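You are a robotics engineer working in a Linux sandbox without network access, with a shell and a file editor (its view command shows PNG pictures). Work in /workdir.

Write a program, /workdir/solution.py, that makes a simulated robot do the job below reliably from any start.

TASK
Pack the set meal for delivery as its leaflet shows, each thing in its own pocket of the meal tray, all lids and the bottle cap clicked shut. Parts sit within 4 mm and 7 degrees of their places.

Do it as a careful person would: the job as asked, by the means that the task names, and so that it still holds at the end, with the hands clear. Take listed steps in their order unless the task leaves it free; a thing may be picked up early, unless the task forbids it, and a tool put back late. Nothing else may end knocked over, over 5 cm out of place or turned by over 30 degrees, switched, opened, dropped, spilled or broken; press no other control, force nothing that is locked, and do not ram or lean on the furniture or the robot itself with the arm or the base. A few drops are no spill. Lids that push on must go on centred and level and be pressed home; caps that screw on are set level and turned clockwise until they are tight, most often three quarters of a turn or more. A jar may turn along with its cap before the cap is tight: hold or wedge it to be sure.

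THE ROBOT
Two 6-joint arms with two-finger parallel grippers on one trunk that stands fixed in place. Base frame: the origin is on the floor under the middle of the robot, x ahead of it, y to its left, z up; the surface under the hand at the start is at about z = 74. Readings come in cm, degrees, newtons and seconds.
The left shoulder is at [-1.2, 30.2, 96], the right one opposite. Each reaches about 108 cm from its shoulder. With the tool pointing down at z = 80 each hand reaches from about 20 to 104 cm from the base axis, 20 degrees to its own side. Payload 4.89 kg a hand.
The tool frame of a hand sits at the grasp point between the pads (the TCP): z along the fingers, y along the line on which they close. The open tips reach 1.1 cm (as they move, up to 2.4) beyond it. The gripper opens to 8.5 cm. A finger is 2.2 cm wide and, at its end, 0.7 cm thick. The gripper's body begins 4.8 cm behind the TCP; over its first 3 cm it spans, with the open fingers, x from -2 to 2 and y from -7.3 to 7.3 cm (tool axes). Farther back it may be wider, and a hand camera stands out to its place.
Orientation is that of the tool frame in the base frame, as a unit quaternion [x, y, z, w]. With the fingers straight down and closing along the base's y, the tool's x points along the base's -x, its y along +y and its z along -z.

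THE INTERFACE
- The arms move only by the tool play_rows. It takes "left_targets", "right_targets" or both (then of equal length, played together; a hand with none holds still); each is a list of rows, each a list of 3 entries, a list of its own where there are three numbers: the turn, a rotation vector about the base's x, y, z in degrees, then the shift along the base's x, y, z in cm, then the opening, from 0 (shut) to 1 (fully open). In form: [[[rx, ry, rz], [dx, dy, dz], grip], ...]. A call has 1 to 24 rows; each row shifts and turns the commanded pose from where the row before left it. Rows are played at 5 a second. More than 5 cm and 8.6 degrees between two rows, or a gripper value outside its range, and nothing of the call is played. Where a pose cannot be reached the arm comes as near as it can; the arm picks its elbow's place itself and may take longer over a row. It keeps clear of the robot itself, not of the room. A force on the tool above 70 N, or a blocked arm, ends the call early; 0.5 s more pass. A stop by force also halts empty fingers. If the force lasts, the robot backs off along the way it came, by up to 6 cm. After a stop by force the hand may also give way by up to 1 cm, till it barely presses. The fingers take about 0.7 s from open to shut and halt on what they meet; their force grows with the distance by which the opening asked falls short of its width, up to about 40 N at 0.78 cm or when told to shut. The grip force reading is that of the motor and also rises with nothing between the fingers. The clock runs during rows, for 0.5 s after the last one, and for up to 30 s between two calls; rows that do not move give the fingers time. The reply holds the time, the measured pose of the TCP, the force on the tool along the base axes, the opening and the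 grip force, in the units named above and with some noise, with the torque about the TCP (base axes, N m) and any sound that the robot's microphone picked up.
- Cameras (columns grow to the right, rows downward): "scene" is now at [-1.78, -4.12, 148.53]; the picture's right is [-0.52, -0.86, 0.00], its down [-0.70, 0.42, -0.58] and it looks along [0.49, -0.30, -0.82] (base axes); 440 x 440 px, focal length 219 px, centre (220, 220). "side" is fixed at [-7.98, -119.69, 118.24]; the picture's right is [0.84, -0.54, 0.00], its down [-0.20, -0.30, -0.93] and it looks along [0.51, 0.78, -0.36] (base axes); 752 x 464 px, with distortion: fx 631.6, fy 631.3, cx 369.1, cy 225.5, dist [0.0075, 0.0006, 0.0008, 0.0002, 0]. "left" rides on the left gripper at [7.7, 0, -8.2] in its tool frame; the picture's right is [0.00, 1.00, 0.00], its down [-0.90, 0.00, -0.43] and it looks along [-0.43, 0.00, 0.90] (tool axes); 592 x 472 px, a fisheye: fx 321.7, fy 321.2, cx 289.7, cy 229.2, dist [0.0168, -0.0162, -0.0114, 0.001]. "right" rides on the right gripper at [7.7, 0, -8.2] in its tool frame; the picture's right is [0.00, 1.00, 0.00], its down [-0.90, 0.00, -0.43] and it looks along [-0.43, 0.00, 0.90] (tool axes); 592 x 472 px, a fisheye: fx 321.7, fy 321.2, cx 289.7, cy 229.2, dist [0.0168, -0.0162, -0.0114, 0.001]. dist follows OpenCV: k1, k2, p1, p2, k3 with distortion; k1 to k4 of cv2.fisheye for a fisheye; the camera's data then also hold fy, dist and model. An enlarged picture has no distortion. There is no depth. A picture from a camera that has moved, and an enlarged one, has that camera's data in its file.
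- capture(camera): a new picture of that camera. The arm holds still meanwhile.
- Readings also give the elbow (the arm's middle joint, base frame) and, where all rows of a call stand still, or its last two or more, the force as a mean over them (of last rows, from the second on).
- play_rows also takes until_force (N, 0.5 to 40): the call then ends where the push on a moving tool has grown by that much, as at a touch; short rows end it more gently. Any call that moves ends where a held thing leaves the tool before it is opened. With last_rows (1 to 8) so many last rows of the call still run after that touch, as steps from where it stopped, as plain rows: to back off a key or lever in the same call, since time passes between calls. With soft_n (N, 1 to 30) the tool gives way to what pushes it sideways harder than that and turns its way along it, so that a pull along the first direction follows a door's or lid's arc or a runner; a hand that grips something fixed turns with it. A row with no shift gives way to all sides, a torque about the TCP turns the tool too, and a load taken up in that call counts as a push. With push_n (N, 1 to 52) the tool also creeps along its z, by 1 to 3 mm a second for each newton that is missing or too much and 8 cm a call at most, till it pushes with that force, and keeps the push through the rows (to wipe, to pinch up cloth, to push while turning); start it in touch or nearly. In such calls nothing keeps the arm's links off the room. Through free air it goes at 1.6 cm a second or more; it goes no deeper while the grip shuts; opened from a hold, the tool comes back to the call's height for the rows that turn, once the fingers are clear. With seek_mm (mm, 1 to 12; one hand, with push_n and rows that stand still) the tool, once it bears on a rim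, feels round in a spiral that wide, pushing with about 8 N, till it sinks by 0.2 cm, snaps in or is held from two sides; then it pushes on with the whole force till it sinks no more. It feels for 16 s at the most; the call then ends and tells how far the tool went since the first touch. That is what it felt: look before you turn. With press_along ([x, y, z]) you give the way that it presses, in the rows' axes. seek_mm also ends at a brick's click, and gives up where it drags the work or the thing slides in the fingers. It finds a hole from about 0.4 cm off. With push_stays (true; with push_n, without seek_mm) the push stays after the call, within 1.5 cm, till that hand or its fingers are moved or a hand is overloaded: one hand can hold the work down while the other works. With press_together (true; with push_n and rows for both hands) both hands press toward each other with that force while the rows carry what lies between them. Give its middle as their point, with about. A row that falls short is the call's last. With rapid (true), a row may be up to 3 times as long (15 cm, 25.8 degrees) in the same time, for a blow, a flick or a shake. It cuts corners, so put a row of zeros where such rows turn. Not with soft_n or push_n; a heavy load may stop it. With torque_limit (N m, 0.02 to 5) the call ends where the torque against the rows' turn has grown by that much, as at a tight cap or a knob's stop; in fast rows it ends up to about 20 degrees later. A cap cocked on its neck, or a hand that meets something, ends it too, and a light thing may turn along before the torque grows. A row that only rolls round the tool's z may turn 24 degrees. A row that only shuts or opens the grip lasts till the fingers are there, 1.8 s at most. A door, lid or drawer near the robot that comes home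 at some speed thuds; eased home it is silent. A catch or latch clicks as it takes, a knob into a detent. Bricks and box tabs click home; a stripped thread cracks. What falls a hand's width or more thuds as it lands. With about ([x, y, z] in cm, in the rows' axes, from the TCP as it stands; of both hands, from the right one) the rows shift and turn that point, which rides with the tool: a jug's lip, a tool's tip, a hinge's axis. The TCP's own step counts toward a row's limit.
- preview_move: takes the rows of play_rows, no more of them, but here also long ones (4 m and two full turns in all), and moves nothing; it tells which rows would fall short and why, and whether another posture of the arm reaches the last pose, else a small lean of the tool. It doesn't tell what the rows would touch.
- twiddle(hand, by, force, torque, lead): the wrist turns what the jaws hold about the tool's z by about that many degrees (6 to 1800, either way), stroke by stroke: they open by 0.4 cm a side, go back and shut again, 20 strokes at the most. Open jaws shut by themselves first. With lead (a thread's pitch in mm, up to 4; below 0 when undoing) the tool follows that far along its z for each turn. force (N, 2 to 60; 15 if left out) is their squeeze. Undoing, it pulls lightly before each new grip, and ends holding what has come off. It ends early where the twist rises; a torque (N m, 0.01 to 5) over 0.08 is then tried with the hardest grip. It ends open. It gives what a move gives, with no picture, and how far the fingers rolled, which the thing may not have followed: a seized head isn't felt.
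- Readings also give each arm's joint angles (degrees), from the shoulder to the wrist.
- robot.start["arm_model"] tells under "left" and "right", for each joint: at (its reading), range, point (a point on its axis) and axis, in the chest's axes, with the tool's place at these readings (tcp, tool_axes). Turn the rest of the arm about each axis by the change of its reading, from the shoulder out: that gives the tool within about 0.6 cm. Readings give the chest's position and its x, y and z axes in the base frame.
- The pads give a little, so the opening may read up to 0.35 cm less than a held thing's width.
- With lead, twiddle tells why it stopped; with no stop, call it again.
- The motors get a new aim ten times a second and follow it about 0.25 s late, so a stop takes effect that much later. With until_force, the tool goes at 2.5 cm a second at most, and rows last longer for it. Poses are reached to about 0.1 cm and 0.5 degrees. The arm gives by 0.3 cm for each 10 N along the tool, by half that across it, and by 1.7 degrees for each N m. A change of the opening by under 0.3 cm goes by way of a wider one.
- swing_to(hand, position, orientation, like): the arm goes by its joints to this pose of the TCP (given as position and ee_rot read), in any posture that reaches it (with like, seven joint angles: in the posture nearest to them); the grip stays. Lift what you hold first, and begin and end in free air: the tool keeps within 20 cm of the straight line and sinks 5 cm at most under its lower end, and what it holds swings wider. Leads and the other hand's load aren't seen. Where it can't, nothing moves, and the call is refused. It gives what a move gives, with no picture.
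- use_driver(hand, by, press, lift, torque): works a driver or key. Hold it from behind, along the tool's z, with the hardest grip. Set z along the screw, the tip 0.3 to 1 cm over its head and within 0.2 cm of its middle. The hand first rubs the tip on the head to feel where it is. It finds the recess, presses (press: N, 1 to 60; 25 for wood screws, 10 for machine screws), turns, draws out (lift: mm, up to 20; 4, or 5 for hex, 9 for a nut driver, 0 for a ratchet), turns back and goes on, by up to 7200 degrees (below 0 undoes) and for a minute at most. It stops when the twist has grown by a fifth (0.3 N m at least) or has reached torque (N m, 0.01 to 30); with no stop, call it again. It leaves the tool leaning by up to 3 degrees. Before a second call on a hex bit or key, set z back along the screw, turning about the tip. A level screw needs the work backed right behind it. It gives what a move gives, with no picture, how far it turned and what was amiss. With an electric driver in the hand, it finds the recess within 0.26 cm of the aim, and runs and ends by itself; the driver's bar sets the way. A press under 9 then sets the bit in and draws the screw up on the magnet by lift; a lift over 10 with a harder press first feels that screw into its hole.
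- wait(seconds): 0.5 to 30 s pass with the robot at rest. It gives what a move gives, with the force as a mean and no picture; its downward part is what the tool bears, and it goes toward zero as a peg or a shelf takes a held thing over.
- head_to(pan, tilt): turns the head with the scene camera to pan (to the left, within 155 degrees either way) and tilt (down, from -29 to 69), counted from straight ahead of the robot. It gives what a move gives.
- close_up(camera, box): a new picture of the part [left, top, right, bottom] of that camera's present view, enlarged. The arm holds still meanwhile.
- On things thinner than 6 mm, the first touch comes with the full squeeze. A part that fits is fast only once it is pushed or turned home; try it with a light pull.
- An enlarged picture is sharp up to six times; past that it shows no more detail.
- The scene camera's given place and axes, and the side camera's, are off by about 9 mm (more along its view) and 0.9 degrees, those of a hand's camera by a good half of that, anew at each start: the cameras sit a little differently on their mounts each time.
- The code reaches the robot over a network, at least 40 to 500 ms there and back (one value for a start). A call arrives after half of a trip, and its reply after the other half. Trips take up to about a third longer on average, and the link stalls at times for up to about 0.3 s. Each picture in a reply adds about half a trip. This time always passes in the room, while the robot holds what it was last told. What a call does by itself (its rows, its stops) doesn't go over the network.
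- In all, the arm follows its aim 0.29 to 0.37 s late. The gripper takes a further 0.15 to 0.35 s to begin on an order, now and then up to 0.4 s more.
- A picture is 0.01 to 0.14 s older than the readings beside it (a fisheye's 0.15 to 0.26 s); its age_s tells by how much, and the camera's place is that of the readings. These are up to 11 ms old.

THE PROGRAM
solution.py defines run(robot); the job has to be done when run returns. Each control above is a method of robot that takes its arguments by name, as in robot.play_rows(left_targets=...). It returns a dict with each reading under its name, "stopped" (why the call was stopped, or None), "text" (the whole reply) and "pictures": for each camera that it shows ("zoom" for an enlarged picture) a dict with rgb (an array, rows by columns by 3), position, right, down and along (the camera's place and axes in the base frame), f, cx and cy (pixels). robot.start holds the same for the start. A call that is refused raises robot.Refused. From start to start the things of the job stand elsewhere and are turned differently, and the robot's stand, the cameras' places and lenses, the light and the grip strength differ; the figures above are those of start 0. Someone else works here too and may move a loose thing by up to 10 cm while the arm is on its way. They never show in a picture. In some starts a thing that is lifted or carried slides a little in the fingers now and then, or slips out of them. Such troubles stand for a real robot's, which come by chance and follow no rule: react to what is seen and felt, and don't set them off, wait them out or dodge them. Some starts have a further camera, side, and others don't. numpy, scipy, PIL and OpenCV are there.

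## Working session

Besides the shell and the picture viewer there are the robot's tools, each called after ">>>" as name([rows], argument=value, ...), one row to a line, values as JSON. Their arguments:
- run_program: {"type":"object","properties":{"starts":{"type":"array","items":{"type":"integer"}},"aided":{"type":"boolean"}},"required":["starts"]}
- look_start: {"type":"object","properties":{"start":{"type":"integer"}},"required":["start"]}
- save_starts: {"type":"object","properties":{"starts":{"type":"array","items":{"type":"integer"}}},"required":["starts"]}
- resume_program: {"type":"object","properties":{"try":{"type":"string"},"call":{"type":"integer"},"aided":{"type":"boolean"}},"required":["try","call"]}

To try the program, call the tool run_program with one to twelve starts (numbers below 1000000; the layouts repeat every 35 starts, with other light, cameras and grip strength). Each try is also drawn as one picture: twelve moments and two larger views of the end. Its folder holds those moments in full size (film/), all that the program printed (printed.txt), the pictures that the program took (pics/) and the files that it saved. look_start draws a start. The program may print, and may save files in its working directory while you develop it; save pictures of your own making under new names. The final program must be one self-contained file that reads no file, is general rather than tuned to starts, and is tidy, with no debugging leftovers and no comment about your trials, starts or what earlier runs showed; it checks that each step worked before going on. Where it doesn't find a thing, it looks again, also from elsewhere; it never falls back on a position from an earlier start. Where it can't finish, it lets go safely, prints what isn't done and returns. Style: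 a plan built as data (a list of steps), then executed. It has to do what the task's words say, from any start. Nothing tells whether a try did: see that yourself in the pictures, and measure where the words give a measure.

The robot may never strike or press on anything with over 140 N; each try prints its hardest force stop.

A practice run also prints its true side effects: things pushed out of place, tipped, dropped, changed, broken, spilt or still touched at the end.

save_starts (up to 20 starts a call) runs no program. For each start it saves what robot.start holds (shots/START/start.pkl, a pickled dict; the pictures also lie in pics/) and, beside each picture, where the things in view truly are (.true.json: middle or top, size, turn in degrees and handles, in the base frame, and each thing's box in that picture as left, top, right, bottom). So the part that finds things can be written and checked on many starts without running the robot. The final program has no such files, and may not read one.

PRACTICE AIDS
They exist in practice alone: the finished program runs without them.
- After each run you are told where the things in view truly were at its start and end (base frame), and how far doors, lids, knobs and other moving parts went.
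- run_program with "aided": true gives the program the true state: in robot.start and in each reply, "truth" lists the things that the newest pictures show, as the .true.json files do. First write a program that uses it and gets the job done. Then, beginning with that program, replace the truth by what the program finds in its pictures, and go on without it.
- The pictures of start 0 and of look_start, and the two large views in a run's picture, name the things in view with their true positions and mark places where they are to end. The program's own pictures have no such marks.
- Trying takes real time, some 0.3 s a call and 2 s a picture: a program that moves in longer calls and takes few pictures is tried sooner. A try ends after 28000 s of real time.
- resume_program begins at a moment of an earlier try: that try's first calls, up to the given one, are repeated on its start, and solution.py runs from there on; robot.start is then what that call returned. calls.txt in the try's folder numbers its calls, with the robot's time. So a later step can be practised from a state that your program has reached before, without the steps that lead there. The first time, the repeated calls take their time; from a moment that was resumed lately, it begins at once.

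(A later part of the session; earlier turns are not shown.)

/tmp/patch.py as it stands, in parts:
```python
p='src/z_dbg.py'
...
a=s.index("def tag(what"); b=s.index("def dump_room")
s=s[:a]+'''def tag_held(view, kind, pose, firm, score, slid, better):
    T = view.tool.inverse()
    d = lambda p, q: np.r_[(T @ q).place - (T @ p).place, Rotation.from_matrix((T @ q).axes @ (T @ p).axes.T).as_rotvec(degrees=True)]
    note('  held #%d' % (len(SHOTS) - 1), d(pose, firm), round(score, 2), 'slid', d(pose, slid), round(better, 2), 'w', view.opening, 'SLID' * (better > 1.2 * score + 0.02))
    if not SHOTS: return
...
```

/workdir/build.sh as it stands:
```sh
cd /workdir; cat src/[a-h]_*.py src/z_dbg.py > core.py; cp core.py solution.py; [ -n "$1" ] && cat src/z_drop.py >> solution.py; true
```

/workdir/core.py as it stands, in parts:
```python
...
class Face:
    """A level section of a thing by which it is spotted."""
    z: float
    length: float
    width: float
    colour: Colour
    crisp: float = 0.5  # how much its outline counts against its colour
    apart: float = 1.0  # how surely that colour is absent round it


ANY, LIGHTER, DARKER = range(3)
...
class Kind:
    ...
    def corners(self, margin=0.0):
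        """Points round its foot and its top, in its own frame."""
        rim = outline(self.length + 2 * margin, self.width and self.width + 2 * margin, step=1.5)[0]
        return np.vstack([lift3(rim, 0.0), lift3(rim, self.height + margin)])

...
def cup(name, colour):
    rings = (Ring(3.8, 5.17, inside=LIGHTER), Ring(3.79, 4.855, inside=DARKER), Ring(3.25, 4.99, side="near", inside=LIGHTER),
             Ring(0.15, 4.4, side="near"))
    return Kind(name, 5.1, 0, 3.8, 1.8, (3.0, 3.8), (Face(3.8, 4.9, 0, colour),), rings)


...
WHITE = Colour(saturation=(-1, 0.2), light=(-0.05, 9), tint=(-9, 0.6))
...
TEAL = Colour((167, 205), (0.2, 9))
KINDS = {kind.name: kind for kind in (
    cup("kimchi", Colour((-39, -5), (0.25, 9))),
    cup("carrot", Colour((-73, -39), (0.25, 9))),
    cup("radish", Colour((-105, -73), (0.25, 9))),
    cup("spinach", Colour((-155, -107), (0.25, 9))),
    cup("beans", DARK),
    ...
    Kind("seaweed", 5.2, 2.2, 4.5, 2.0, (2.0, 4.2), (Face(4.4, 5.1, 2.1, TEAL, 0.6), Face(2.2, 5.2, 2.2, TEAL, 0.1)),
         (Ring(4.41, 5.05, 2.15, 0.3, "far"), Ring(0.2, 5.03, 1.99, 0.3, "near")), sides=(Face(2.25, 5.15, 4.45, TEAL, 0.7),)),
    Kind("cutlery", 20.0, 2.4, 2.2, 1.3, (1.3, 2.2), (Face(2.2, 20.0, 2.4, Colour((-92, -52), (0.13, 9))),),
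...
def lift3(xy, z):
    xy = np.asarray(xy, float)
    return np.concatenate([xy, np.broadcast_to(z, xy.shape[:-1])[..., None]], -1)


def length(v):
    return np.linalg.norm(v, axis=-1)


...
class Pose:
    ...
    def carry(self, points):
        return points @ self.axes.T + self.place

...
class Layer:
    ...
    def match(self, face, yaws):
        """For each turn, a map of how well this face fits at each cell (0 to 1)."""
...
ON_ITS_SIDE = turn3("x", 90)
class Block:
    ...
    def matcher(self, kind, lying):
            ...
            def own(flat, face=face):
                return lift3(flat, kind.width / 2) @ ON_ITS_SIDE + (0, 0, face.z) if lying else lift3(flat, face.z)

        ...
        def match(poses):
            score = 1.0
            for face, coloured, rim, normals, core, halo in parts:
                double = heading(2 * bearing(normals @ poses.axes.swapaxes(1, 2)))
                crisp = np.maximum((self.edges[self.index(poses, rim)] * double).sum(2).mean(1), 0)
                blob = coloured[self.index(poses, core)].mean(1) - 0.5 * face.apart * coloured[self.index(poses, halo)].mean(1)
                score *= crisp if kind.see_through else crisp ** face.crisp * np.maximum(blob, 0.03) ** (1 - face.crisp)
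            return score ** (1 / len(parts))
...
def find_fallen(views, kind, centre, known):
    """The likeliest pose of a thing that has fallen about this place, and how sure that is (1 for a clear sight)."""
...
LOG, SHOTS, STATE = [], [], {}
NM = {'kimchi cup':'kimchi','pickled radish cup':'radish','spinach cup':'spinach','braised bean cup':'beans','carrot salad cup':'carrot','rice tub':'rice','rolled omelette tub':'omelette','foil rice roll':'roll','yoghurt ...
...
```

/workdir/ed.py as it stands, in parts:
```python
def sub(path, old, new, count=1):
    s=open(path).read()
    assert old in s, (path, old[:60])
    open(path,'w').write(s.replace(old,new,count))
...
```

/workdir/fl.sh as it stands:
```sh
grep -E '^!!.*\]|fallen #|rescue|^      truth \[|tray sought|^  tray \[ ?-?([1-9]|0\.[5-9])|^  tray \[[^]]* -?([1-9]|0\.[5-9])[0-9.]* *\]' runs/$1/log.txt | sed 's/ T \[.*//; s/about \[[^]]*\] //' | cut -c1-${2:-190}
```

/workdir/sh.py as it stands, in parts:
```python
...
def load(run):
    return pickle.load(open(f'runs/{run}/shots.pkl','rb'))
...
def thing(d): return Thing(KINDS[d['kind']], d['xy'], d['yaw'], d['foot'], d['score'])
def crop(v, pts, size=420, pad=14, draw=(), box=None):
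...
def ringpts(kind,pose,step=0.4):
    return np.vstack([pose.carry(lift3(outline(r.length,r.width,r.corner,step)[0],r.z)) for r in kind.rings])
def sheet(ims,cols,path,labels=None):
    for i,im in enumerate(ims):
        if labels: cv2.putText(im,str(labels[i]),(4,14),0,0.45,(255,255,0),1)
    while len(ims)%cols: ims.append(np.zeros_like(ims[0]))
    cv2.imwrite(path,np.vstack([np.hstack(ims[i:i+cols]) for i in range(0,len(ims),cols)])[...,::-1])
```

```bash
cd /workdir && sed -n '275,320p' runs/022_start114/log.txt | cut -c1-230; echo; sed -n '239,272p' runs/022_start107/log.txt | cut -c1-200; cat t_show.py sh.py
```

```text
== seaweed into its pocket  right lean 0 turn -90 [0.   0.   4.05] cost 1.07 t 1740.6
  pick #220 [ 86.43 -22.31] [-0.02  0.19] -1.72 fit 0.37 | truth [ 0.07 -0.09] -0.3 tilt 0 z 74.0
  gripped 5.21 5.2 [-0.09 -0.15  0.07] [-0.01  0.   -0.03]
  held #221 [-0.07  0.01  0.   -0.    0.   -1.15] 0.43 slid [-0.39  0.01  0.17 -0.   -0.07 -0.8 ] 0.55 w 5.21 SLID
      truth held [-0.12 -0.02  0.01] tilt 0
  tray [ 0.02 -0.01] -0.03 0.92 58
  hover [0.   0.23 1.48] yaw 0.09 F [10.6  7.6 37.7] T [1.25, -0.18, -0.33] clicks 7
  lowered [-0.03  0.38  0.74] yaw 0.44 F [-0.2  0.2  4.8] T [0.16, 0.07, -0.01] clicks 7
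  pressed [0.01 0.34 0.74] yaw 0.55 F [-0.8 -1.1  1.8] T [0.07, 0.0, -0.01] clicks 7
  held #222 [-0.33  0.04 -0.   -0.    0.    0.3 ] 0.4 slid [-0.24 -0.   -1.04 -0.01 -0.26  1.96] 0.56 w 5.21 SLID
      truth held [ 0.2  -0.04 -2.08] tilt 11
  tray [-0.03  0.  ] 0.09 0.92 58
  held #223 [ 0.07  0.03  0.   -0.    0.    0.09] 0.47 slid [-0.71  0.03 -0.48  0.01 -0.   -1.24] 0.62 w 5.21 SLID
      truth held [ 0.39  0.02 -1.  ] tilt 11
  tray [-0.02  0.06] -0.08 0.84 51
!! the seaweed cannot be put in place as it is held [ 86.88 -15.22  81.86] 5.21
  set down at [ 87.4 -22.9] 0.0
!! the seaweed cannot be put in place as it is held
  fallen #228 seaweed about [ 87.55 -24.06] [(0.6, 0.35, [87.6, -24.3, 76.0], 1), (0.68, 0.25, [87.7, -24.4, 76.1], 3)] ('lying', np.float64(0.4), [87.4, -24.0, 76.5], 134)
      truth [([87.5, -24.4, 76.2], 0, 90.0)]
== seaweed into its pocket  right lean 0 turn 0 [0.   0.   4.39] cost 0.99 t 1811.9
  pick #229 [ 87.51 -24.33] [-0.02 -0.01] -0.12 fit 0.51 | truth [-0.01 -0.07] 0.4 tilt 0 z 74.0
  gripped 2.19 2.2 [-0.01 -0.22  0.32] [-0.05 -0.06 -0.09]
  held #230 [-0.03 -0.07  0.   -0.    0.   -1.07] 0.43 slid [ 0.03 -0.07 -0.16 -0.    0.14 -0.11] 0.55 w 2.19 SLID
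      truth held [ 0.03  0.03 -0.04] tilt 0
  tray [ 0.   -0.03] 0.04 0.89 101
  hover [-0.02  0.02  1.52] yaw -0.07 F [ 0.5 -0.1  0.4] T [0.01, 0.02, -0.02] clicks 7
  lowered [0.02 0.02 0.47] yaw -0.07 F [-0.1  0.5  1.7] T [0.01, -0.01, -0.01] clicks 7
  pressed [ 0.   -0.    0.46] yaw 0.09 F [0.3 0.  1.6] T [0.01, 0.05, 0.0] clicks 7
  held #231 [-0.5   0.18  0.    0.   -0.    0.31] 0.41 slid [-0.44  0.13 -0.05 -0.    0.85 -1.07] 0.49 w 2.19 
      truth held [ 0.01  0.06 -0.15] tilt 14
  tray [-0.03  0.01] -0.08 0.96 109
  hover [-0.05  0.05  1.58] yaw -0.14 F [-1.2 -0.6  2.5] T [-0.04, 0.01, 0.0] clicks 7
  lowered [-0.01 -0.04  1.56] yaw -0.30 F [0.  1.1 0.8] T [0.0, -0.06, 0.03] clicks 7
     > 1868.2 stopped in row 2 (right hand): it sank and bears again, or is held from two sides ['the right tool went since the first touch: [-0.07, 0.29, -1.14]']
  sought [-0.08  0.26  0.39] yaw -0.13 F [-0.38 -0.06  7.27] T [-0.02, -0.04, 0.0] clicks 7
  pressed [-0.06  0.25  0.39] yaw -0.13 F [ 1.3 -0.3  0.6] T [-0.03, -0.02, -0.01] clicks 7
  placed #232 [ 87.73 -11.23] [0.22 0.33] -0.86 fit 0.57 | truth [-0.13 -0.57] 0.7 tilt 14 z 74.4
!! the cap is out of reach
real 2475 s cpu 185 s, 233 pictures, 589 calls

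== cap onto soy  right lean 0 turn 90 [0.  0.  2.6] cost 1.59 t 1254.8
  pick #142 [ 67.37 -19.27] [0.06 0.06] 0.0 fit 0.55 
  gripped 1.78 1.75 [-0.05 -0.12  0.35] [ 0.14  0.06 -0.03]
  held #143 [0.11 0.07 0.   0.   0.   0.  ] 0.33 slid [ 0.09  0.07  0.01  0.   -1.02  0.  ] 0.33 w 1.78 
  below #143 [ 66.86 -10.74] [0.07 0.09] -0.0 fit 0.43 | truth [-0.06 -0.16]  tilt 0 z 74.4
  tray [ 0. -0.] -0.09 0.92 123
  hover [0.02 0.02 1.32] yaw 0.06 F [-1.1  0.3  0.5] T [-0.01, 0.01, 0.01] clicks 7
  lowered [0.12 0.   0.94] yaw 0.06 F [-0.6 -0.9  1.9] T [0.01, 0.04, 0.04] clicks 7
     > 1299.7  ['the right tool went since the first touch: [0.15, 0.13, 0.0]']
  sought [0.2  0.16 0.89] yaw 0.17 F [ 0.01 -0.16  7.92] T [-0.04, 0.08, 0.01] clicks 7
  held #144 [ 0.01  0.04 -0.    0.    0.    0.  ] 0.37 slid [ 0.02  0.04 -0.01 -0.   -0.07  0.  ] 0.4 w 1.71 
  below #144 [ 66.84 -10.75] [0.05 0.08] 0.0 fit 0.41 | truth [-0.04 -0.15]  tilt 0 z 74.4
  tray [-0.03  0.  ] -0.0 0.93 140
  hover [-0.02 -0.02  1.33] yaw 0.03 F [-0.2 -0.5  0.4] T [-0.04, -0.03, 0.0] clicks 7
  lowered [0.09 0.01 0.91] yaw 0.03 F [ 0.9 -0.5  3.1] T [0.0, 0.01, -0.01] clicks 7
     > 1324.0  ['the right tool went since the first touch: [0.18, -0.07, 0.01]']
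  sought [ 0.23 -0.09  0.9 ] yaw -0.90 F [ 0.05 -0.07  7.8 ] T [0.01, 0.04, 0.0] clicks 7
  held #145 [ 0.01 -0.02  0.    0.    0.    0.  ] 0.34 slid [ 0.01 -0.02 -0.01 -0.   -0.14  0.  ] 0.34 w 1.71 
  below #145 [ 66.83 -10.79] [0.08 0.04] 0.0 fit 0.41 | truth [-0.03 -0.11]  tilt 0 z 74.4
  tray [-0.01  0.01] 0.03 0.95 140
  hover [0.   0.03 1.34] yaw 0.03 F [-0.3  0.1  0.7] T [0.01, -0.01, -0.02] clicks 7
  lowered [0.06 0.06 0.92] yaw 0.03 F [-0.4 -0.4  2.3] T [-0.02, 0.01, -0.01] clicks 7
     > 1348.3  ['the right tool went since the first touch: [0.22, -0.08, 0.02]']
  sought [ 0.24 -0.02  0.91] yaw -1.12 F [ 0.03 -0.01  7.92] T [0.02, 0.05, -0.03] clicks 7
  held #146 [-0.05  0.01 -0.    0.    0.    0.  ] 0.41 slid [-0.01  0.01 -0.04  0.   -0.06 -0.  ] 0.4 w 1.71 
  below #146 [ 66.86 -10.78] [0.11 0.04] 0.0 fit 0.43 | truth [-0.06 -0.12]  tilt 0 z 74.4
  tray [ 0.03 -0.02] -0.03 0.91 136
  hover [-0.05 -0.04  1.39] yaw -0.12 F [ 0.2 -0.1  0.6] T [0.0, -0.01, -0.01] clicks 7
  lowered [0.05 0.02 0.93] yaw -0.12 F [-0.2  0.   2.6] T [0.0, -0.01, 0.0] clicks 7
     > 1374.4  ['the right tool went since the first touch: [0.21, -0.13, 0.01]']
  sought [ 0.19 -0.17  0.92] yaw -0.93 F [-0.02 -0.11  7.87] T [0.02, 0.04, -0.01] clicks 7
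!! the cap would not go home [ 66.94 -11.03  82.66] 1.71
  set down at [ 65.9 -21.5] 0.0
!! the cap would not go home
import sys; from sh import *
d=load(sys.argv[1]); idx=[int(i) for i in sys.argv[2].split(',')]; cols=int(sys.argv[3]) if len(sys.argv)>3 else 2
k=float(sys.argv[4]) if len(sys.argv)>4 else 1
ims=[cv2.resize(cv2.imdecode(d['shots'][i]['jpg'],1),None,fx=k,fy=k,interpolation=cv2.INTER_AREA) for i in idx]
sheet(ims,cols,'/tmp/a.png',idx)
for i in idx:
    s=d['shots'][i]; print(i,s['hand'],s['t'],s['place'],[ (t['name'],t['centre'],t['tilt'],t['yaw']) for t in s['truth'] or [] if len(sys.argv)>5 and sys.argv[5] in t['name']])
"""load shots of a run; helpers"""
import pickle, numpy as np, cv2, sys
from core import *
def load(run):
    return pickle.load(open(f'runs/{run}/shots.pkl','rb'))
def mk(s, mount=None, cast=None):
    pic=dict(s['pic']); pic['rgb']=cv2.imdecode(s['jpg'],1)
    return View({'pictures':{s['hand']:pic}}, s['hand'], Pose(s['place'],s['axes']), s['width'], s['mount'] if mount is None else mount, s['cast'] if cast is None else cast)
def thing(d): return Thing(KINDS[d['kind']], d['xy'], d['yaw'], d['foot'], d['score'])
def crop(v, pts, size=420, pad=14, draw=(), box=None):
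    px=v.project(pts); lo=px.min(0)-pad; hi=px.max(0)+pad
    lo=np.maximum(lo,0); hi=np.minimum(hi,[591,471])
    if box is not None: lo,hi=np.array(box[:2],float),np.array(box[2:],float)
    if np.isscalar(size): size=(size,size)
    k=min(size[0]/(hi-lo)[0], size[1]/(hi-lo)[1]); c=(lo+hi)/2
    M=np.array([[k,0,size[0]/2-k*c[0]],[0,k,size[1]/2-k*c[1]]])
    im=cv2.warpAffine(np.ascontiguousarray(v.picture['rgb']),M,tuple(size),flags=cv2.INTER_CUBIC)
    for p,col in draw:
        for q in v.project(p)*k+M[:,2]:
            if np.all(np.abs(q)<5000): cv2.circle(im,tuple(np.round(q*16).astype(int)),14,col,-1,cv2.LINE_AA,4)
    return im
def ringpts(kind,pose,step=0.4):
    return np.vstack([pose.carry(lift3(outline(r.length,r.width,r.corner,step)[0],r.z)) for r in kind.rings])
def sheet(ims,cols,path,labels=None):
    for i,im in enumerate(ims):
        if labels: cv2.putText(im,str(labels[i]),(4,14),0,0.45,(255,255,0),1)
    while len(ims)%cols: ims.append(np.zeros_like(ims[0]))
    cv2.imwrite(path,np.vstack([np.hstack(ims[i:i+cols]) for i in range(0,len(ims),cols)])[...,::-1])
```

```bash
cd /workdir && OPENBLAS_NUM_THREADS=1 python t_show.py 022_start114 220,221,222,230,231,232 3 0.9 seaweed
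```

```text
220 right 1748.2 [ 86.32 -22.66  82.45] [('seaweed packet', [86.5, -22.4, 76.2], 0, -20.0)]
221 right 1758.8 [ 87.58 -15.19  82.64] [('seaweed packet', [87.7, -15.2, 80.8], 0, -1.0)]
222 right 1772.9 [ 87.12 -14.96  82.92] [('seaweed packet', [87.3, -15.0, 83.0], 11, -3.0)]
230 right 1844.8 [ 84.15 -11.42  86.19] [('seaweed packet', [84.1, -11.5, 84.0], 0, 178.0)]
231 right 1859.5 [ 84.01 -11.32  85.92] [('seaweed packet', [84.0, -11.4, 84.0], 14, 178.0)]
232 right 1872.9 [ 87.62 -11.83  83.53] [('seaweed packet', [87.6, -11.8, 77.2], 14, 178.0)]
```

View /tmp/a.png

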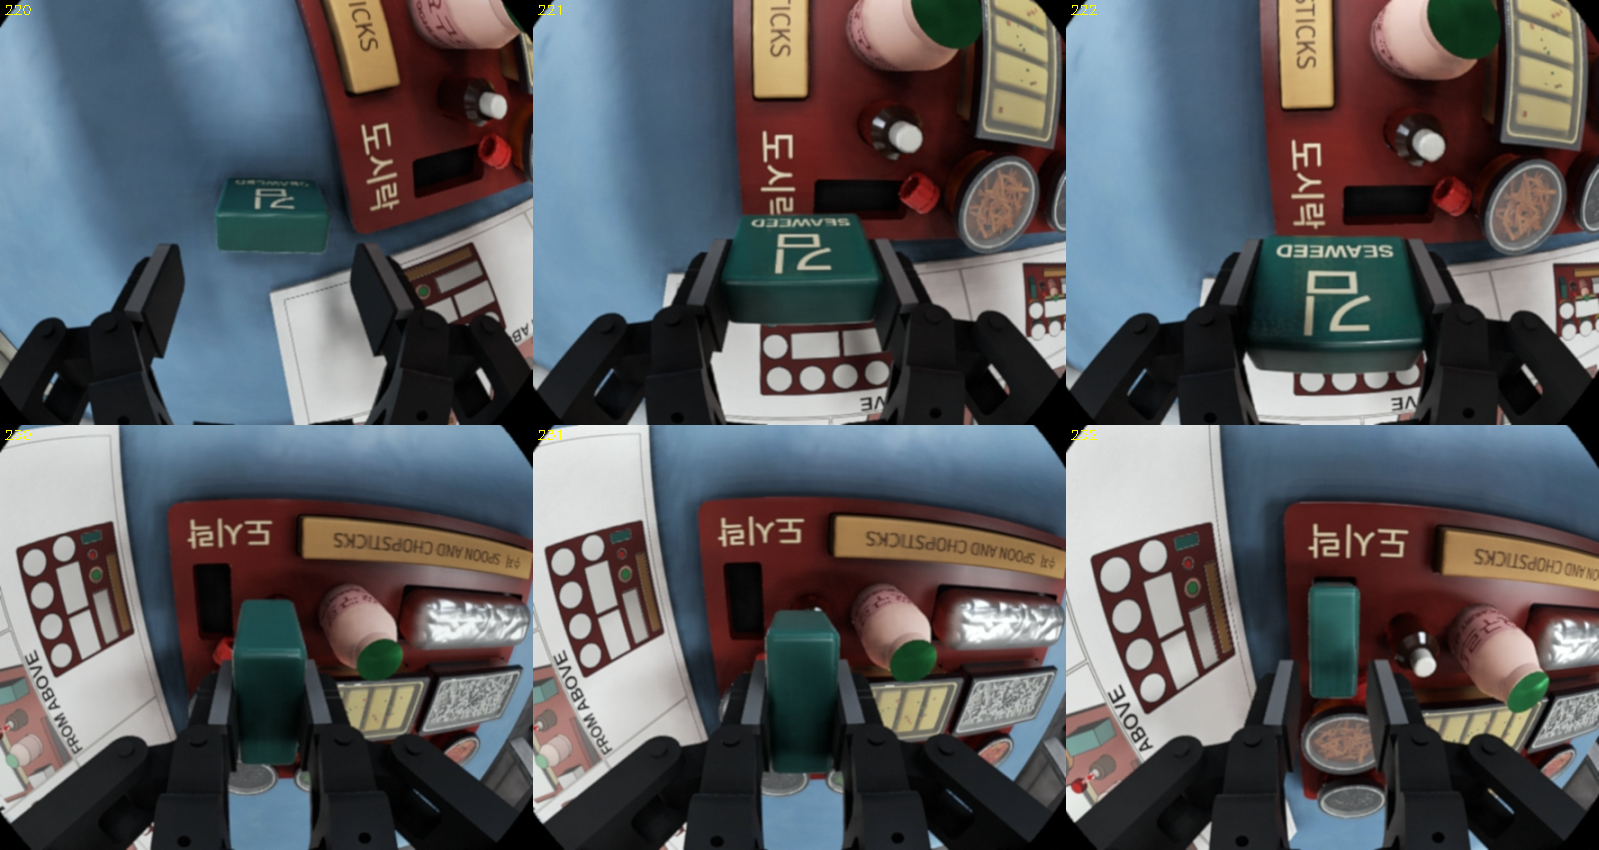

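```bash
cd /workdir && sh fl.sh 022_start117 200 | head -24; echo; sh fl.sh 022_start116 200 | head -30
```

```text
!! DROP spinach [ 59.05 -30.14  83.43] 7.07
  fallen #26 spinach [(0.66, 0.11, [58.4, -18.4, 76.9], 48), (0.66, 0.1, [57.0, -18.4, 76.9], 40)] None
      truth [([57.7, -18.0, 76.4], 84, -171.0)]
  fallen #40 spinach [(0.71, 0.11, [57.8, -18.1, 75.5], 6), (0.72, 0.1, [58.4, -18.6, 76.8], 46)] None
      truth [([57.7, -18.0, 76.4], 84, -171.0)]
  fallen #53 spinach [(0.72, 0.1, [58.4, -18.5, 76.7], 46), (0.67, 0.1, [57.0, -18.7, 77.4], 52)] None
      truth [([57.7, -18.0, 76.4], 84, -171.0)]
  fallen #66 spinach [(0.72, 0.09, [58.5, -19.0, 77.6], 54), (0.67, 0.08, [57.0, -18.4, 77.3], 54)] None
      truth [([57.7, -18.0, 76.4], 84, -171.0)]
  fallen #79 spinach [(0.72, 0.1, [58.4, -18.9, 77.6], 57), (0.72, 0.1, [58.4, -18.5, 76.7], 46)] None
      truth [([57.7, -18.0, 76.4], 84, -171.0)]
  fallen #92 spinach [(0.72, 0.1, [58.4, -18.6, 76.8], 47), (0.67, 0.09, [56.5, -18.9, 77.7], 53)] None
      truth [([57.7, -18.0, 76.4], 84, -171.0)]
  fallen #105 spinach [(0.72, 0.08, [58.7, -18.7, 77.7], 54), (0.68, 0.08, [56.5, -18.9, 77.3], 56)] None
      truth [([57.7, -18.0, 76.4], 84, -171.0)]
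  fallen #118 spinach [(0.72, 0.09, [58.4, -18.9, 77.6], 57), (0.68, 0.08, [56.5, -18.5, 77.3], 56)] None
      truth [([57.7, -18.0, 76.4], 84, -171.0)]
  fallen #131 spinach [(0.72, 0.1, [58.4, -18.8, 77.6], 57), (0.72, 0.08, [58.1, -18.4, 76.6], 48)] None
      truth [([57.7, -18.0, 76.4], 84, -171.0)]
!! DROP beans [ 50.65 -46.6   80.56] 7.11
  fallen #145 beans [(0.85, 0.45, [48.4, -42.2, 76.8], 19), (0.84, 0.34, [48.2, -42.0, 76.8], 24)] None
      truth [([48.3, -42.1, 76.9], 19, -109.0)]
  rescue right [ 48.91 -42.27  78.97] yaw 3 lean 4 roll 0.02 5.1 6.9
  rescued w 5.07 [0.02 0.03 0.04] yaw -0.07 F [ 0.18 -0.15  0.11]

!! DROP beans [75.69 -4.16 80.83] 7.09
  fallen #39 beans [(0.61, 0.1, [74.1, -2.1, 76.6], 56), (0.59, 0.09, [73.3, -3.0, 77.9], 53)] None
      truth [([73.3, -1.4, 77.0], 75, -38.0)]
  fallen #51 beans [(0.5, 0.13, [73.9, -1.5, 76.7], 47), (0.45, 0.13, [74.2, -1.6, 76.9], 63)] None
      truth [([73.3, -1.4, 77.0], 75, -38.0)]
  fallen #56 beans [(0.59, 0.12, [73.4, -0.6, 77.0], 39), (0.55, 0.11, [72.1, -0.8, 78.2], 56)] None
      truth [([73.3, -1.4, 77.0], 75, -38.0)]
!! DROP cup lid [68.45 -0.27 79.  ] 7.72
  fallen #92 cup lid [(0.73, 0.36, [62.5, 4.6, 76.0], 3), (0.6, 0.19, [72.6, 9.9, 79.7], 40)] None
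      truth [([62.5, 4.5, 76.1], 0, -49.0)]
  fallen #104 cup lid [(0.78, 0.38, [62.6, 4.6, 76.0], 2), (0.6, 0.18, [72.5, 9.5, 79.3], 38)] None
      truth [([62.5, 4.5, 76.1], 0, -49.0)]
  rescue left [62.58  4.53 77.62] yaw -31 lean 1 roll 0.01 5.7 7.5
  rescued w 5.70 [0.01 0.02 0.25] yaw 0.02 F [ 0.02 -0.04  0.05]
!! DROP omelette [ 69.92 -13.89  80.69] 7.28
  fallen #118 omelette [(0.64, 0.54, [80.4, -17.3, 76.5], 17), (0.58, 0.54, [80.4, -17.3, 76.5], 17)] None
      truth [([80.4, -17.3, 76.5], 17, -32.0)]
  rescue right [ 80.71 -16.78  78.32] yaw -32 lean 0 roll -0.30 5.2 7.0
  rescued w 5.20 [0.05 0.09 0.11] yaw 0.03 F [-0.05 -0.22  0.11]
!! the omelette slipped out of the fingers [ 86.57 -24.34  80.25] 0.01
  fallen #125 omelette [(0.79, 0.57, [84.5, -21.0, 75.9], 0), (0.75, 0.57, [84.5, -21.0, 75.9], 0)] None
      truth [([84.4, -21.1, 75.9], 0, 26.0)]
!! tray sought [2.87 2.73] 2.36 0.64 621
!! tray sought [2.86 3.02] 2.62 0.65 629
!! the omelette would not go home [72.04  5.52 97.86] 5.21
  fallen #139 omelette [(0.77, 0.57, [67.8, -11.3, 75.9], 0), (0.7, 0.57, [67.8, -11.3, 75.9], 0)] None
      truth [([67.7, -11.3, 75.9], 0, -30.0)]
!! the omelette cannot be put in place as it is held [78.76  6.46 79.72] 5.91
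  fallen #148 omelette [(0.78, 0.56, [68.9, -11.5, 75.9], 0), (0.72, 0.46, [68.8, -11.4, 76.0], 1)] None
      truth [([68.8, -11.5, 75.9], 0, -38.0)]
```

```bash
cd /workdir && cat > t_c3.py <<'E'
import sys; from sh import *
ims=[]
for run,last,c,r in (('022_start117',26,(57.7,-18,76.4),4.5),('022_start116',39,(73.3,-1.4,77),4.5),('022_start107',151,(65.8,-21.5,74.7),1.6),('022_start114',228,(88.3,-8.3,75.9),1.6)):
    d=load(run)
    for s in d['shots'][last-4:last+1]:
        v=mk(s); pts=np.array(c)+r*np.vstack([np.eye(3),-np.eye(3)])
        ims.append(crop(v,pts,280,4))
sheet(ims,5,'/tmp/a.png')
E
OPENBLAS_NUM_THREADS=1 python t_c3.py
```

```text
(no output)
```

View /tmp/a.png

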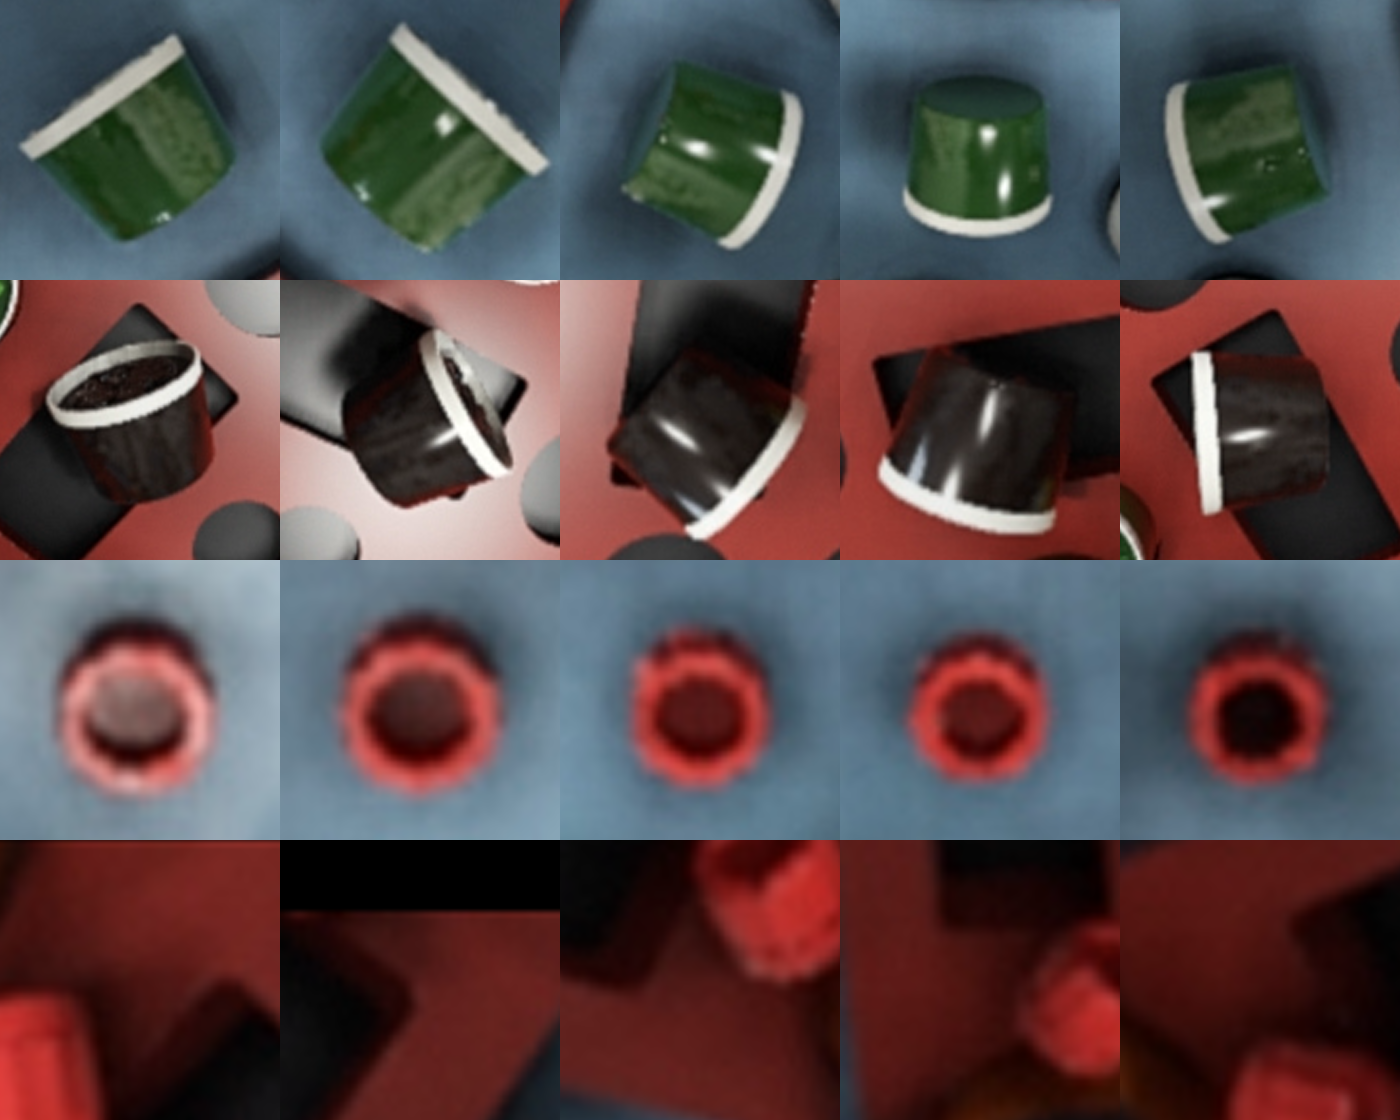

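```bash
cd /workdir && cat > t_st2.py <<'E'
import re,glob,collections,numpy as np
fits=collections.defaultdict(list); shorts=collections.defaultdict(list); big=[]
for f in sorted(glob.glob('runs/01[58]_*/log.txt')+glob.glob('runs/020_*/log.txt')+glob.glob('runs/022_*/log.txt')):
    k=None; last=None
    for l in open(f):
        if l.startswith('=='): k=re.split(r' (into|onto) ',l[3:])[0]
        m=re.match(r'  pick #\d+ \[.*?\] \[(.*?)\] \S+ fit (\S+)',l)
        if m:
            sh=np.hypot(*map(float,m[1].split())); 
            if '022' not in f: fits[k].append(float(m[2]))
            if sh>1: big.append((f[5:17],k,round(sh,1),float(m[2])))
        m=re.match(r'  (lowered|pressed|sought) \[(.*?)\]',l)
        if m: last=float(m[2].split()[2])
        if l.startswith('  placed'): shorts[k].append(last)
for k in fits: print(k,'fit',np.percentile(fits[k],[0,10,50]).round(2),'short',np.percentile(shorts[k],[0,10,50,90,100]).round(2) if shorts[k] else '')
print(big)
E
python t_st2.py; sh fl.sh 022_start110 200 | head -40
```

```text
kimchi fit [0.5  0.56 0.64] short [-0.05 -0.02  0.    0.02  0.12]
radish fit [0.05 0.11 0.6 ] short [-0.03 -0.03  0.    0.01  0.07]
spinach fit [0.49 0.56 0.65] short [-0.06 -0.03 -0.01  0.01  0.02]
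beans fit [0.05 0.49 0.62] short [-0.04 -0.03 -0.01  0.04  0.25]
carrot fit [0.45 0.57 0.61] short [-0.21 -0.03 -0.01  0.01  0.02]
cup lid fit [0.05 0.39 0.48] short [-0.07 -0.03 -0.01  0.04  0.08]
rice fit [0.53 0.58 0.66] short [-0.36 -0.01  0.    0.02  0.04]
omelette fit [0.45 0.55 0.63] short [-0.32 -0.02  0.    0.02  0.05]
tub lid fit [0.29 0.36 0.43] short [-1.23 -0.03 -0.01  0.02  0.05]
roll fit [0.41 0.46 0.52] short [-0.06 -0.02 -0.01  0.02  0.13]
yoghurt fit [0.59 0.6  0.67] short [-0.04 -0.02  0.    0.02  0.02]
soy fit [0.29 0.39 0.48] short [-0.2  -0.05 -0.01  0.01  0.03]
seaweed fit [0.24 0.37 0.49] short [-0.4  -0.04 -0.    0.02  0.39]
cap fit [0.62 0.63 0.66] short [-0.24 -0.02  0.    0.02  0.03]
cutlery fit [0.61 0.67 0.72] short [-0.08 -0.02  0.01  0.06  0.1 ]
[('015_start1/l', 'radish', np.float64(2.8), 0.05), ('015_start16/', 'cup lid', np.float64(2.9), 0.06), ('015_start17/', 'radish', np.float64(1.3), 0.05), ('015_start17/', 'cutlery', np.float64(1.5), 0.69), ('018_start13/', 'cup lid', np.float64(2.8), 0.05), ('020_start74/', 'radish', np.float64(2.9), 0.06), ('020_start76/', 'beans', np.float64(2.6), 0.05), ('022_start106', 'kimchi', np.float64(2.6), 0.05), ('022_start110', 'kimchi', np.float64(2.4), 0.06), ('022_start110', 'cup lid', np.float64(1.6), 0.1), ('022_start110', 'cup lid', np.float64(1.6), 0.11), ('022_start110', 'tub lid', np.float64(2.5), 0.28), ('022_start114', 'radish', np.float64(2.8), 0.06), ('022_start114', 'seaweed', np.float64(2.4), 0.3), ('022_start114', 'seaweed', np.float64(2.5), 0.32), ('022_start114', 'seaweed', np.float64(2.1), 0.18), ('022_start114', 'seaweed', np.float64(2.2), 0.18), ('022_start114', 'seaweed', np.float64(2.2), 0.2), ('022_start114', 'seaweed', np.float64(1.7), 0.19), ('022_start114', 'seaweed', np.float64(3.1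), 0.27), ('022_start114', 'seaweed', np.float64(1.0), 0.18), ('022_start114', 'seaweed', np.float64(2.7), 0.27), ('022_start114', 'seaweed', np.float64(2.0), 0.29), ('022_start114', 'seaweed', np.float64(1.5), 0.23), ('022_start114', 'seaweed', np.float64(1.2), 0.3), ('022_start116', 'radish', np.float64(2.6), 0.06), ('022_start116', 'tub lid', np.float64(1.2), 0.07), ('022_start116', 'beans', np.float64(3.2), 0.07), ('022_start116', 'beans', np.float64(3.1), 0.09), ('022_start116', 'beans', np.float64(3.0), 0.08), ('022_start116', 'beans', np.float64(3.0), 0.09), ('022_start116', 'beans', np.float64(2.9), 0.08), ('022_start116', 'beans', np.float64(3.0), 0.09), ('022_start116', 'beans', np.float64(3.2), 0.08), ('022_start116', 'beans', np.float64(3.0), 0.08), ('022_start116', 'beans', np.float64(3.0), 0.07), ('022_start116', 'beans', np.float64(2.7), 0.08), ('022_start117', 'spinach', np.float64(3.6), 0.1), ('022_start117', 'spinach', np.float64(1.1), 0.09), ('022_start117', 'spinach', np.float64(1.6), 0.08), ('022_start117', 'spinach', np.float64(1.1), 0.09), ('022_start117', 'spinach', np.float64(1.3), 0.09), ('022_start117', 'spinach', np.float64(1.2), 0.09), ('022_start117', 'spinach', np.float64(1.2), 0.09)]
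!! DROP cup lid [ 61.23 -57.9   81.94] 7.81
  fallen #46 cup lid [(0.75, 0.36, [68.5, -52.9, 74.4], 4), (0.63, 0.34, [68.5, -52.9, 74.4], 4)] None
      truth [([68.5, -52.8, 74.5], 0, 4.0)]
!! DROP cup lid [ 61.15 -64.99  81.85] 7.72
  fallen #55 cup lid [(0.43, 0.16, [52.9, -65.9, 78.3], 32), (0.41, 0.15, [53.8, -65.4, 79.4], 43)] None
      truth [([65.3, -64.7, 76.6], 53, -90.0)]
  fallen #68 cup lid [(0.64, 0.17, [61.3, -57.6, 79.5], 38), (0.55, 0.11, [61.7, -65.2, 78.6], 18)] None
      truth [([65.3, -64.7, 76.6], 53, -90.0)]
  fallen #73 cup lid [(0.59, 0.18, [60.9, -43.4, 79.5], 34), (0.59, 0.16, [60.7, -50.9, 79.4], 42)] None
  fallen #78 cup lid [(0.61, 0.2, [61.5, -65.4, 78.1], 16), (0.48, 0.17, [45.0, -87.8, 78.3], 26)] None
      truth [([65.3, -64.7, 76.6], 53, -90.0)]
  fallen #83 cup lid [(0.53, 0.18, [45.8, -57.5, 75.3], 26), (0.51, 0.17, [46.4, -57.1, 76.2], 29)] None
  fallen #88 cup lid [(0.31, 0.12, [80.1, -64.6, 77.2], 59), (0.27, 0.13, [80.0, -64.1, 76.6], 61)] None
!! DROP omelette [ 35.4  -67.8   82.99] 7.21
  fallen #154 omelette [(0.33, 0.16, [41.8, -76.2, 79.2], 28), (0.39, 0.13, [42.5, -75.7, 77.8], 19)] None
      truth [([41.0, -73.8, 78.0], 27, -91.0)]
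  fallen #165 omelette [(0.37, 0.38, [41.9, -74.6, 78.2], 27), (0.43, 0.32, [41.9, -75.8, 78.8], 27)] None
      truth [([41.9, -73.8, 77.9], 26, -90.0)]
  rescue right [ 42.36 -73.84  80.21] yaw -95 lean -10 roll -0.18 5.2 7.0
  rescued w 5.18 [-0.05  0.13 -0.1 ] yaw 0.40 F [ 0.03 -0.14  0.34]
!! DROP tub lid [ 55.13 -58.17  81.62] 7.93
  fallen #177 tub lid [(0.47, 0.37, [56.0, -65.2, 78.7], 7), (0.42, 0.24, [53.3, -56.6, 78.8], 21)] None
  rescue right [ 55.88 -65.34  80.3 ] yaw -53 lean -0 roll 0.12 5.88 7.68
  rescued w 5.91 [-0.02 -0.05  0.19] yaw 0.07 F [-0.35  0.1   4.1 ]
!! DROP yoghurt [ 44.86 -57.34  85.03] 5.86
  fallen #199 yoghurt [(0.8, 0.5, [35.3, -51.4, 77.8], 0), (0.44, 0.14, [39.2, -52.9, 83.3], 55)] ('lying', np.float64(0.47), [46.1, -48.6, 81.1], 59)
      truth [([35.2, -51.3, 77.7], 0, -3.0)]
!! DROP soy [ 35.36 -30.37  79.2 ] 4.32
  fallen #208 soy [(0.84, 0.5, [35.7, -29.4, 76.6], 1), (0.42, 0.13, [23.8, -36.4, 80.9], 31)] ('lying', np.float64(0.35), [35.6, -28.4, 77.6], 46)
      truth [([35.6, -29.4, 76.5], 0, 75.0)]
!! DROP cap [ 46.99 -62.38  84.95] 3.79
  fallen #220 cap [(0.76, 0.6, [47.3, -66.2, 79.7], 1), (0.57, 0.18, [40.8, -64.9, 75.4], 45)] None
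  rescue right [ 47.24 -66.27  81.66] yaw -49 lean 0 roll 0.01 1.75 3.55
  rescued w 1.80 [-0.   -0.05  0.17] yaw 0.19 F [0.06 0.08 0.15]
!! DROP cutlery [ 58.35 -80.28  82.99] 4.4
  fallen #231 cutlery [(0.84, 0.76, [66.3, -82.6, 75.1], 1), (0.77, 0.76, [66.3, -82.6, 75.1], 1)] None
      truth [([66.2, -82.6, 75.1], 0, 127.0)]
```

```bash
cd /workdir && cp -r src old/src_022 && cat ed.py && cat > t_fall.py <<'E'
import sys, glob; from sh import *
import core
core.tag_fallen=lambda *a: STATE.__setitem__('last',a)
def cases(kinds=None, runs='0[12][0-9]_*'):
    for f in sorted(glob.glob(f'runs/{runs}/shots.pkl')):
        run=f.split('/')[1]
        try: d=load(run)
        except Exception: continue
        for i,s in enumerate(d['shots']):
            for t in s['tags']:
                if t[0]=='fallen' and (not kinds or t[1] in kinds) and len(t)==8:
                    _,k,n,centre,known,fits,lying,match=t
                    known=[thing(x) for x in known]; T=[]
                    for s2 in d['shots'][i-n+1:i+1]:
                        T=T or [x for x in s2['truth'] or [] if NM.get(x['name'])==k and length(np.array(x['centre'][:2])-centre)<16 and all(length(q.xy-x['centre'][:2])>1 for q in known if q.kind.name==k)]
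                    yield run,i,KINDS[k],d['shots'][i-n+1:i+1],centre,known,T
tilt=lambda p: round(float(np.degrees(np.arccos(np.clip(p.axes[2,2],-1,1)))))
if __name__=='__main__':
    seen=set(); ims=[]; labels=[]
    for run,i,kind,shots,centre,known,T in cases(sys.argv[1].split(','), sys.argv[2] if len(sys.argv)>2 else '0[12][0-9]_*'):
        key=(run,kind.name,str(T and T[0]['centre']))
        if key in seen and T: continue
        seen.add(key); views=[mk(s) for s in shots]
        pose,sure=find_fallen(views,kind,centre,known); a=STATE['last']
        if pose is None: print(run,i,kind.name,'none'); continue
        mid=pose.carry(np.array([0,0,kind.height/2]))
        print(run[:3],run[9:],i,kind.name,'sure %.2f'%sure,mid.round(1),tilt(pose),'lying %.2f'%a[-1],'|',T and ((np.array(T[0]['centre'])-mid).round(1),T[0]['tilt']),flush=True)
        if tilt(pose)>35 and sure>0.5:
            ims.append(crop(views[2],pose.carry(kind.corners(1.0)),200,6,[(ringpts(kind,pose),(0,255,255))])); labels.append('%s %d %.2f'%(run[9:],i,sure))
    if ims: sheet(ims,6,'/tmp/a%s.png'%(sys.argv[3] if len(sys.argv)>3 else ''),labels)
E
python - <<'E'
from ed import *
sub('src/a_head.py','''    apart: float = 1.0  # how surely that colour is absent round it
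''','''    apart: float = 1.0  # how surely that colour is absent round it
    out: float = 0.0  # of an upright section: how far it lies in front of the thing's axis
''')
sub('src/a_head.py','''    return Kind(name, 5.1, 0, 3.8, 1.8, (3.0, 3.8), (Face(3.8, 4.9, 0, colour),), rings)''',
'''    sides = (Face(1.7, 4.7, 3.3, colour, 0.5, 0.5), Face(3.52, 2.6, 0.56, WHITE, 0.3, out=2.4))
    return Kind(name, 5.1, 0, 3.8, 1.8, (3.0, 3.8), (Face(3.8, 4.9, 0, colour),), rings, sides=sides)''')
sub('src/a_head.py','sides=(Face(2.25, 5.15, 4.45, TEAL, 0.7),)','sides=(Face(2.25, 5.15, 4.45, TEAL, 0.7, out=1.1),)')
sub('src/d_find2.py','lift3(flat, kind.width / 2) @ ON_ITS_SIDE','lift3(flat, face.out) @ ON_ITS_SIDE')
E
sh build.sh; (OPENBLAS_NUM_THREADS=1 python t_fall.py kimchi,radish,carrot '0[12][0-9]_*' 1 > /tmp/o1.txt 2>&1 &  OPENBLAS_NUM_THREADS=1 python t_fall.py spinach,beans > /tmp/o2.txt 2>&1; wait); cat /tmp/o1.txt /tmp/o2.txt
```

```text
def sub(path, old, new, count=1):
    s=open(path).read()
    assert old in s, (path, old[:60])
    open(path,'w').write(s.replace(old,new,count))
def between(path, a, b, new):
    s=open(path).read()
    i=s.index(a); j=s.index(b,i) if b else len(s)
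    open(path,'w').write(s[:i]+new+s[j:])
Traceback (most recent call last):
  File "/workdir/t_fall.py", line 20, in <module>
    for run,i,kind,shots,centre,known,T in cases(sys.argv[1].split(','), sys.argv[2] if len(sys.argv)>2 else '0[12][0-9]_*'):
                                           ~~~~~^^^^^^^^^^^^^^^^^^^^^^^^^^^^^^^^^^^^^^^^^^^^^^^^^^^^^^^^^^^^^^^^^^^^^^^^^^^^
  File "/workdir/t_fall.py", line 9, in cases
    for i,s in enumerate(d['shots']):
                         ~^^^^^^^^^
TypeError: list indices must be integers or slices, not str
Traceback (most recent call last):
  File "/workdir/t_fall.py", line 20, in <module>
    for run,i,kind,shots,centre,known,T in cases(sys.argv[1].split(','), sys.argv[2] if len(sys.argv)>2 else '0[12][0-9]_*'):
                                           ~~~~~^^^^^^^^^^^^^^^^^^^^^^^^^^^^^^^^^^^^^^^^^^^^^^^^^^^^^^^^^^^^^^^^^^^^^^^^^^^^
  File "/workdir/t_fall.py", line 9, in cases
    for i,s in enumerate(d['shots']):
                         ~^^^^^^^^^
TypeError: list indices must be integers or slices, not str
```

```bash
cd /workdir && sed -i "s/try: d=load(run)/try: d=load(run); d['shots']/" t_fall.py; (OPENBLAS_NUM_THREADS=1 python t_fall.py kimchi,radish,carrot '0[12][0-9]_*' 1 > /tmp/o1.txt 2>&1 &  OPENBLAS_NUM_THREADS=1 python t_fall.py spinach,beans > /tmp/o2.txt 2>&1; wait); cat /tmp/o1.txt /tmp/o2.txt
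```

```text
016 38 21 kimchi sure 1.26 [ 61.2 -35.5  77.4] 2 lying 0.55 | (array([0.2, 0.1, 0.1]), 0)
016 43 23 radish sure 0.95 [ 54.5 -38.4  77.5] 67 lying 0.53 | (array([ 0.2, -0.7, -0.3]), 54)
020 78 23 radish sure 1.65 [ 43.3 -37.7  77.5] 0 lying 0.52 | (array([-0.1,  0. , -0. ]), 0)
022 107 37 carrot sure 1.49 [58.9 18.4 75.9] 0 lying 0.56 | (array([-0. , -0.1,  0. ]), 0)
022 117 156 carrot sure 1.46 [ 29.9 -20.5  75.9] 0 lying 0.54 | (array([-0. ,  0.1,  0. ]), 0)
016 42 35 beans sure 1.31 [68.  -6.6 77.5] 2 lying 0.50 | (array([-0. ,  0.1,  0. ]), 0)
016 47 29 beans sure 0.89 [ 39.8 -29.3  81.6] 60 lying 0.50 | (array([ 3.4, 10.8, -5.7]), 0)
022 116 39 beans sure 0.99 [73.1 -1.6 77.7] 81 lying 0.55 | (array([ 0.2,  0.2, -0.7]), 75)
022 117 26 spinach sure 1.07 [ 57.7 -18.3  77.2] 85 lying 0.60 | (array([ 0. ,  0.3, -0.8]), 84)
022 117 145 beans sure 1.27 [ 48.4 -42.2  76.9] 19 lying 0.51 | (array([-0.1,  0.1,  0. ]), 19)
```

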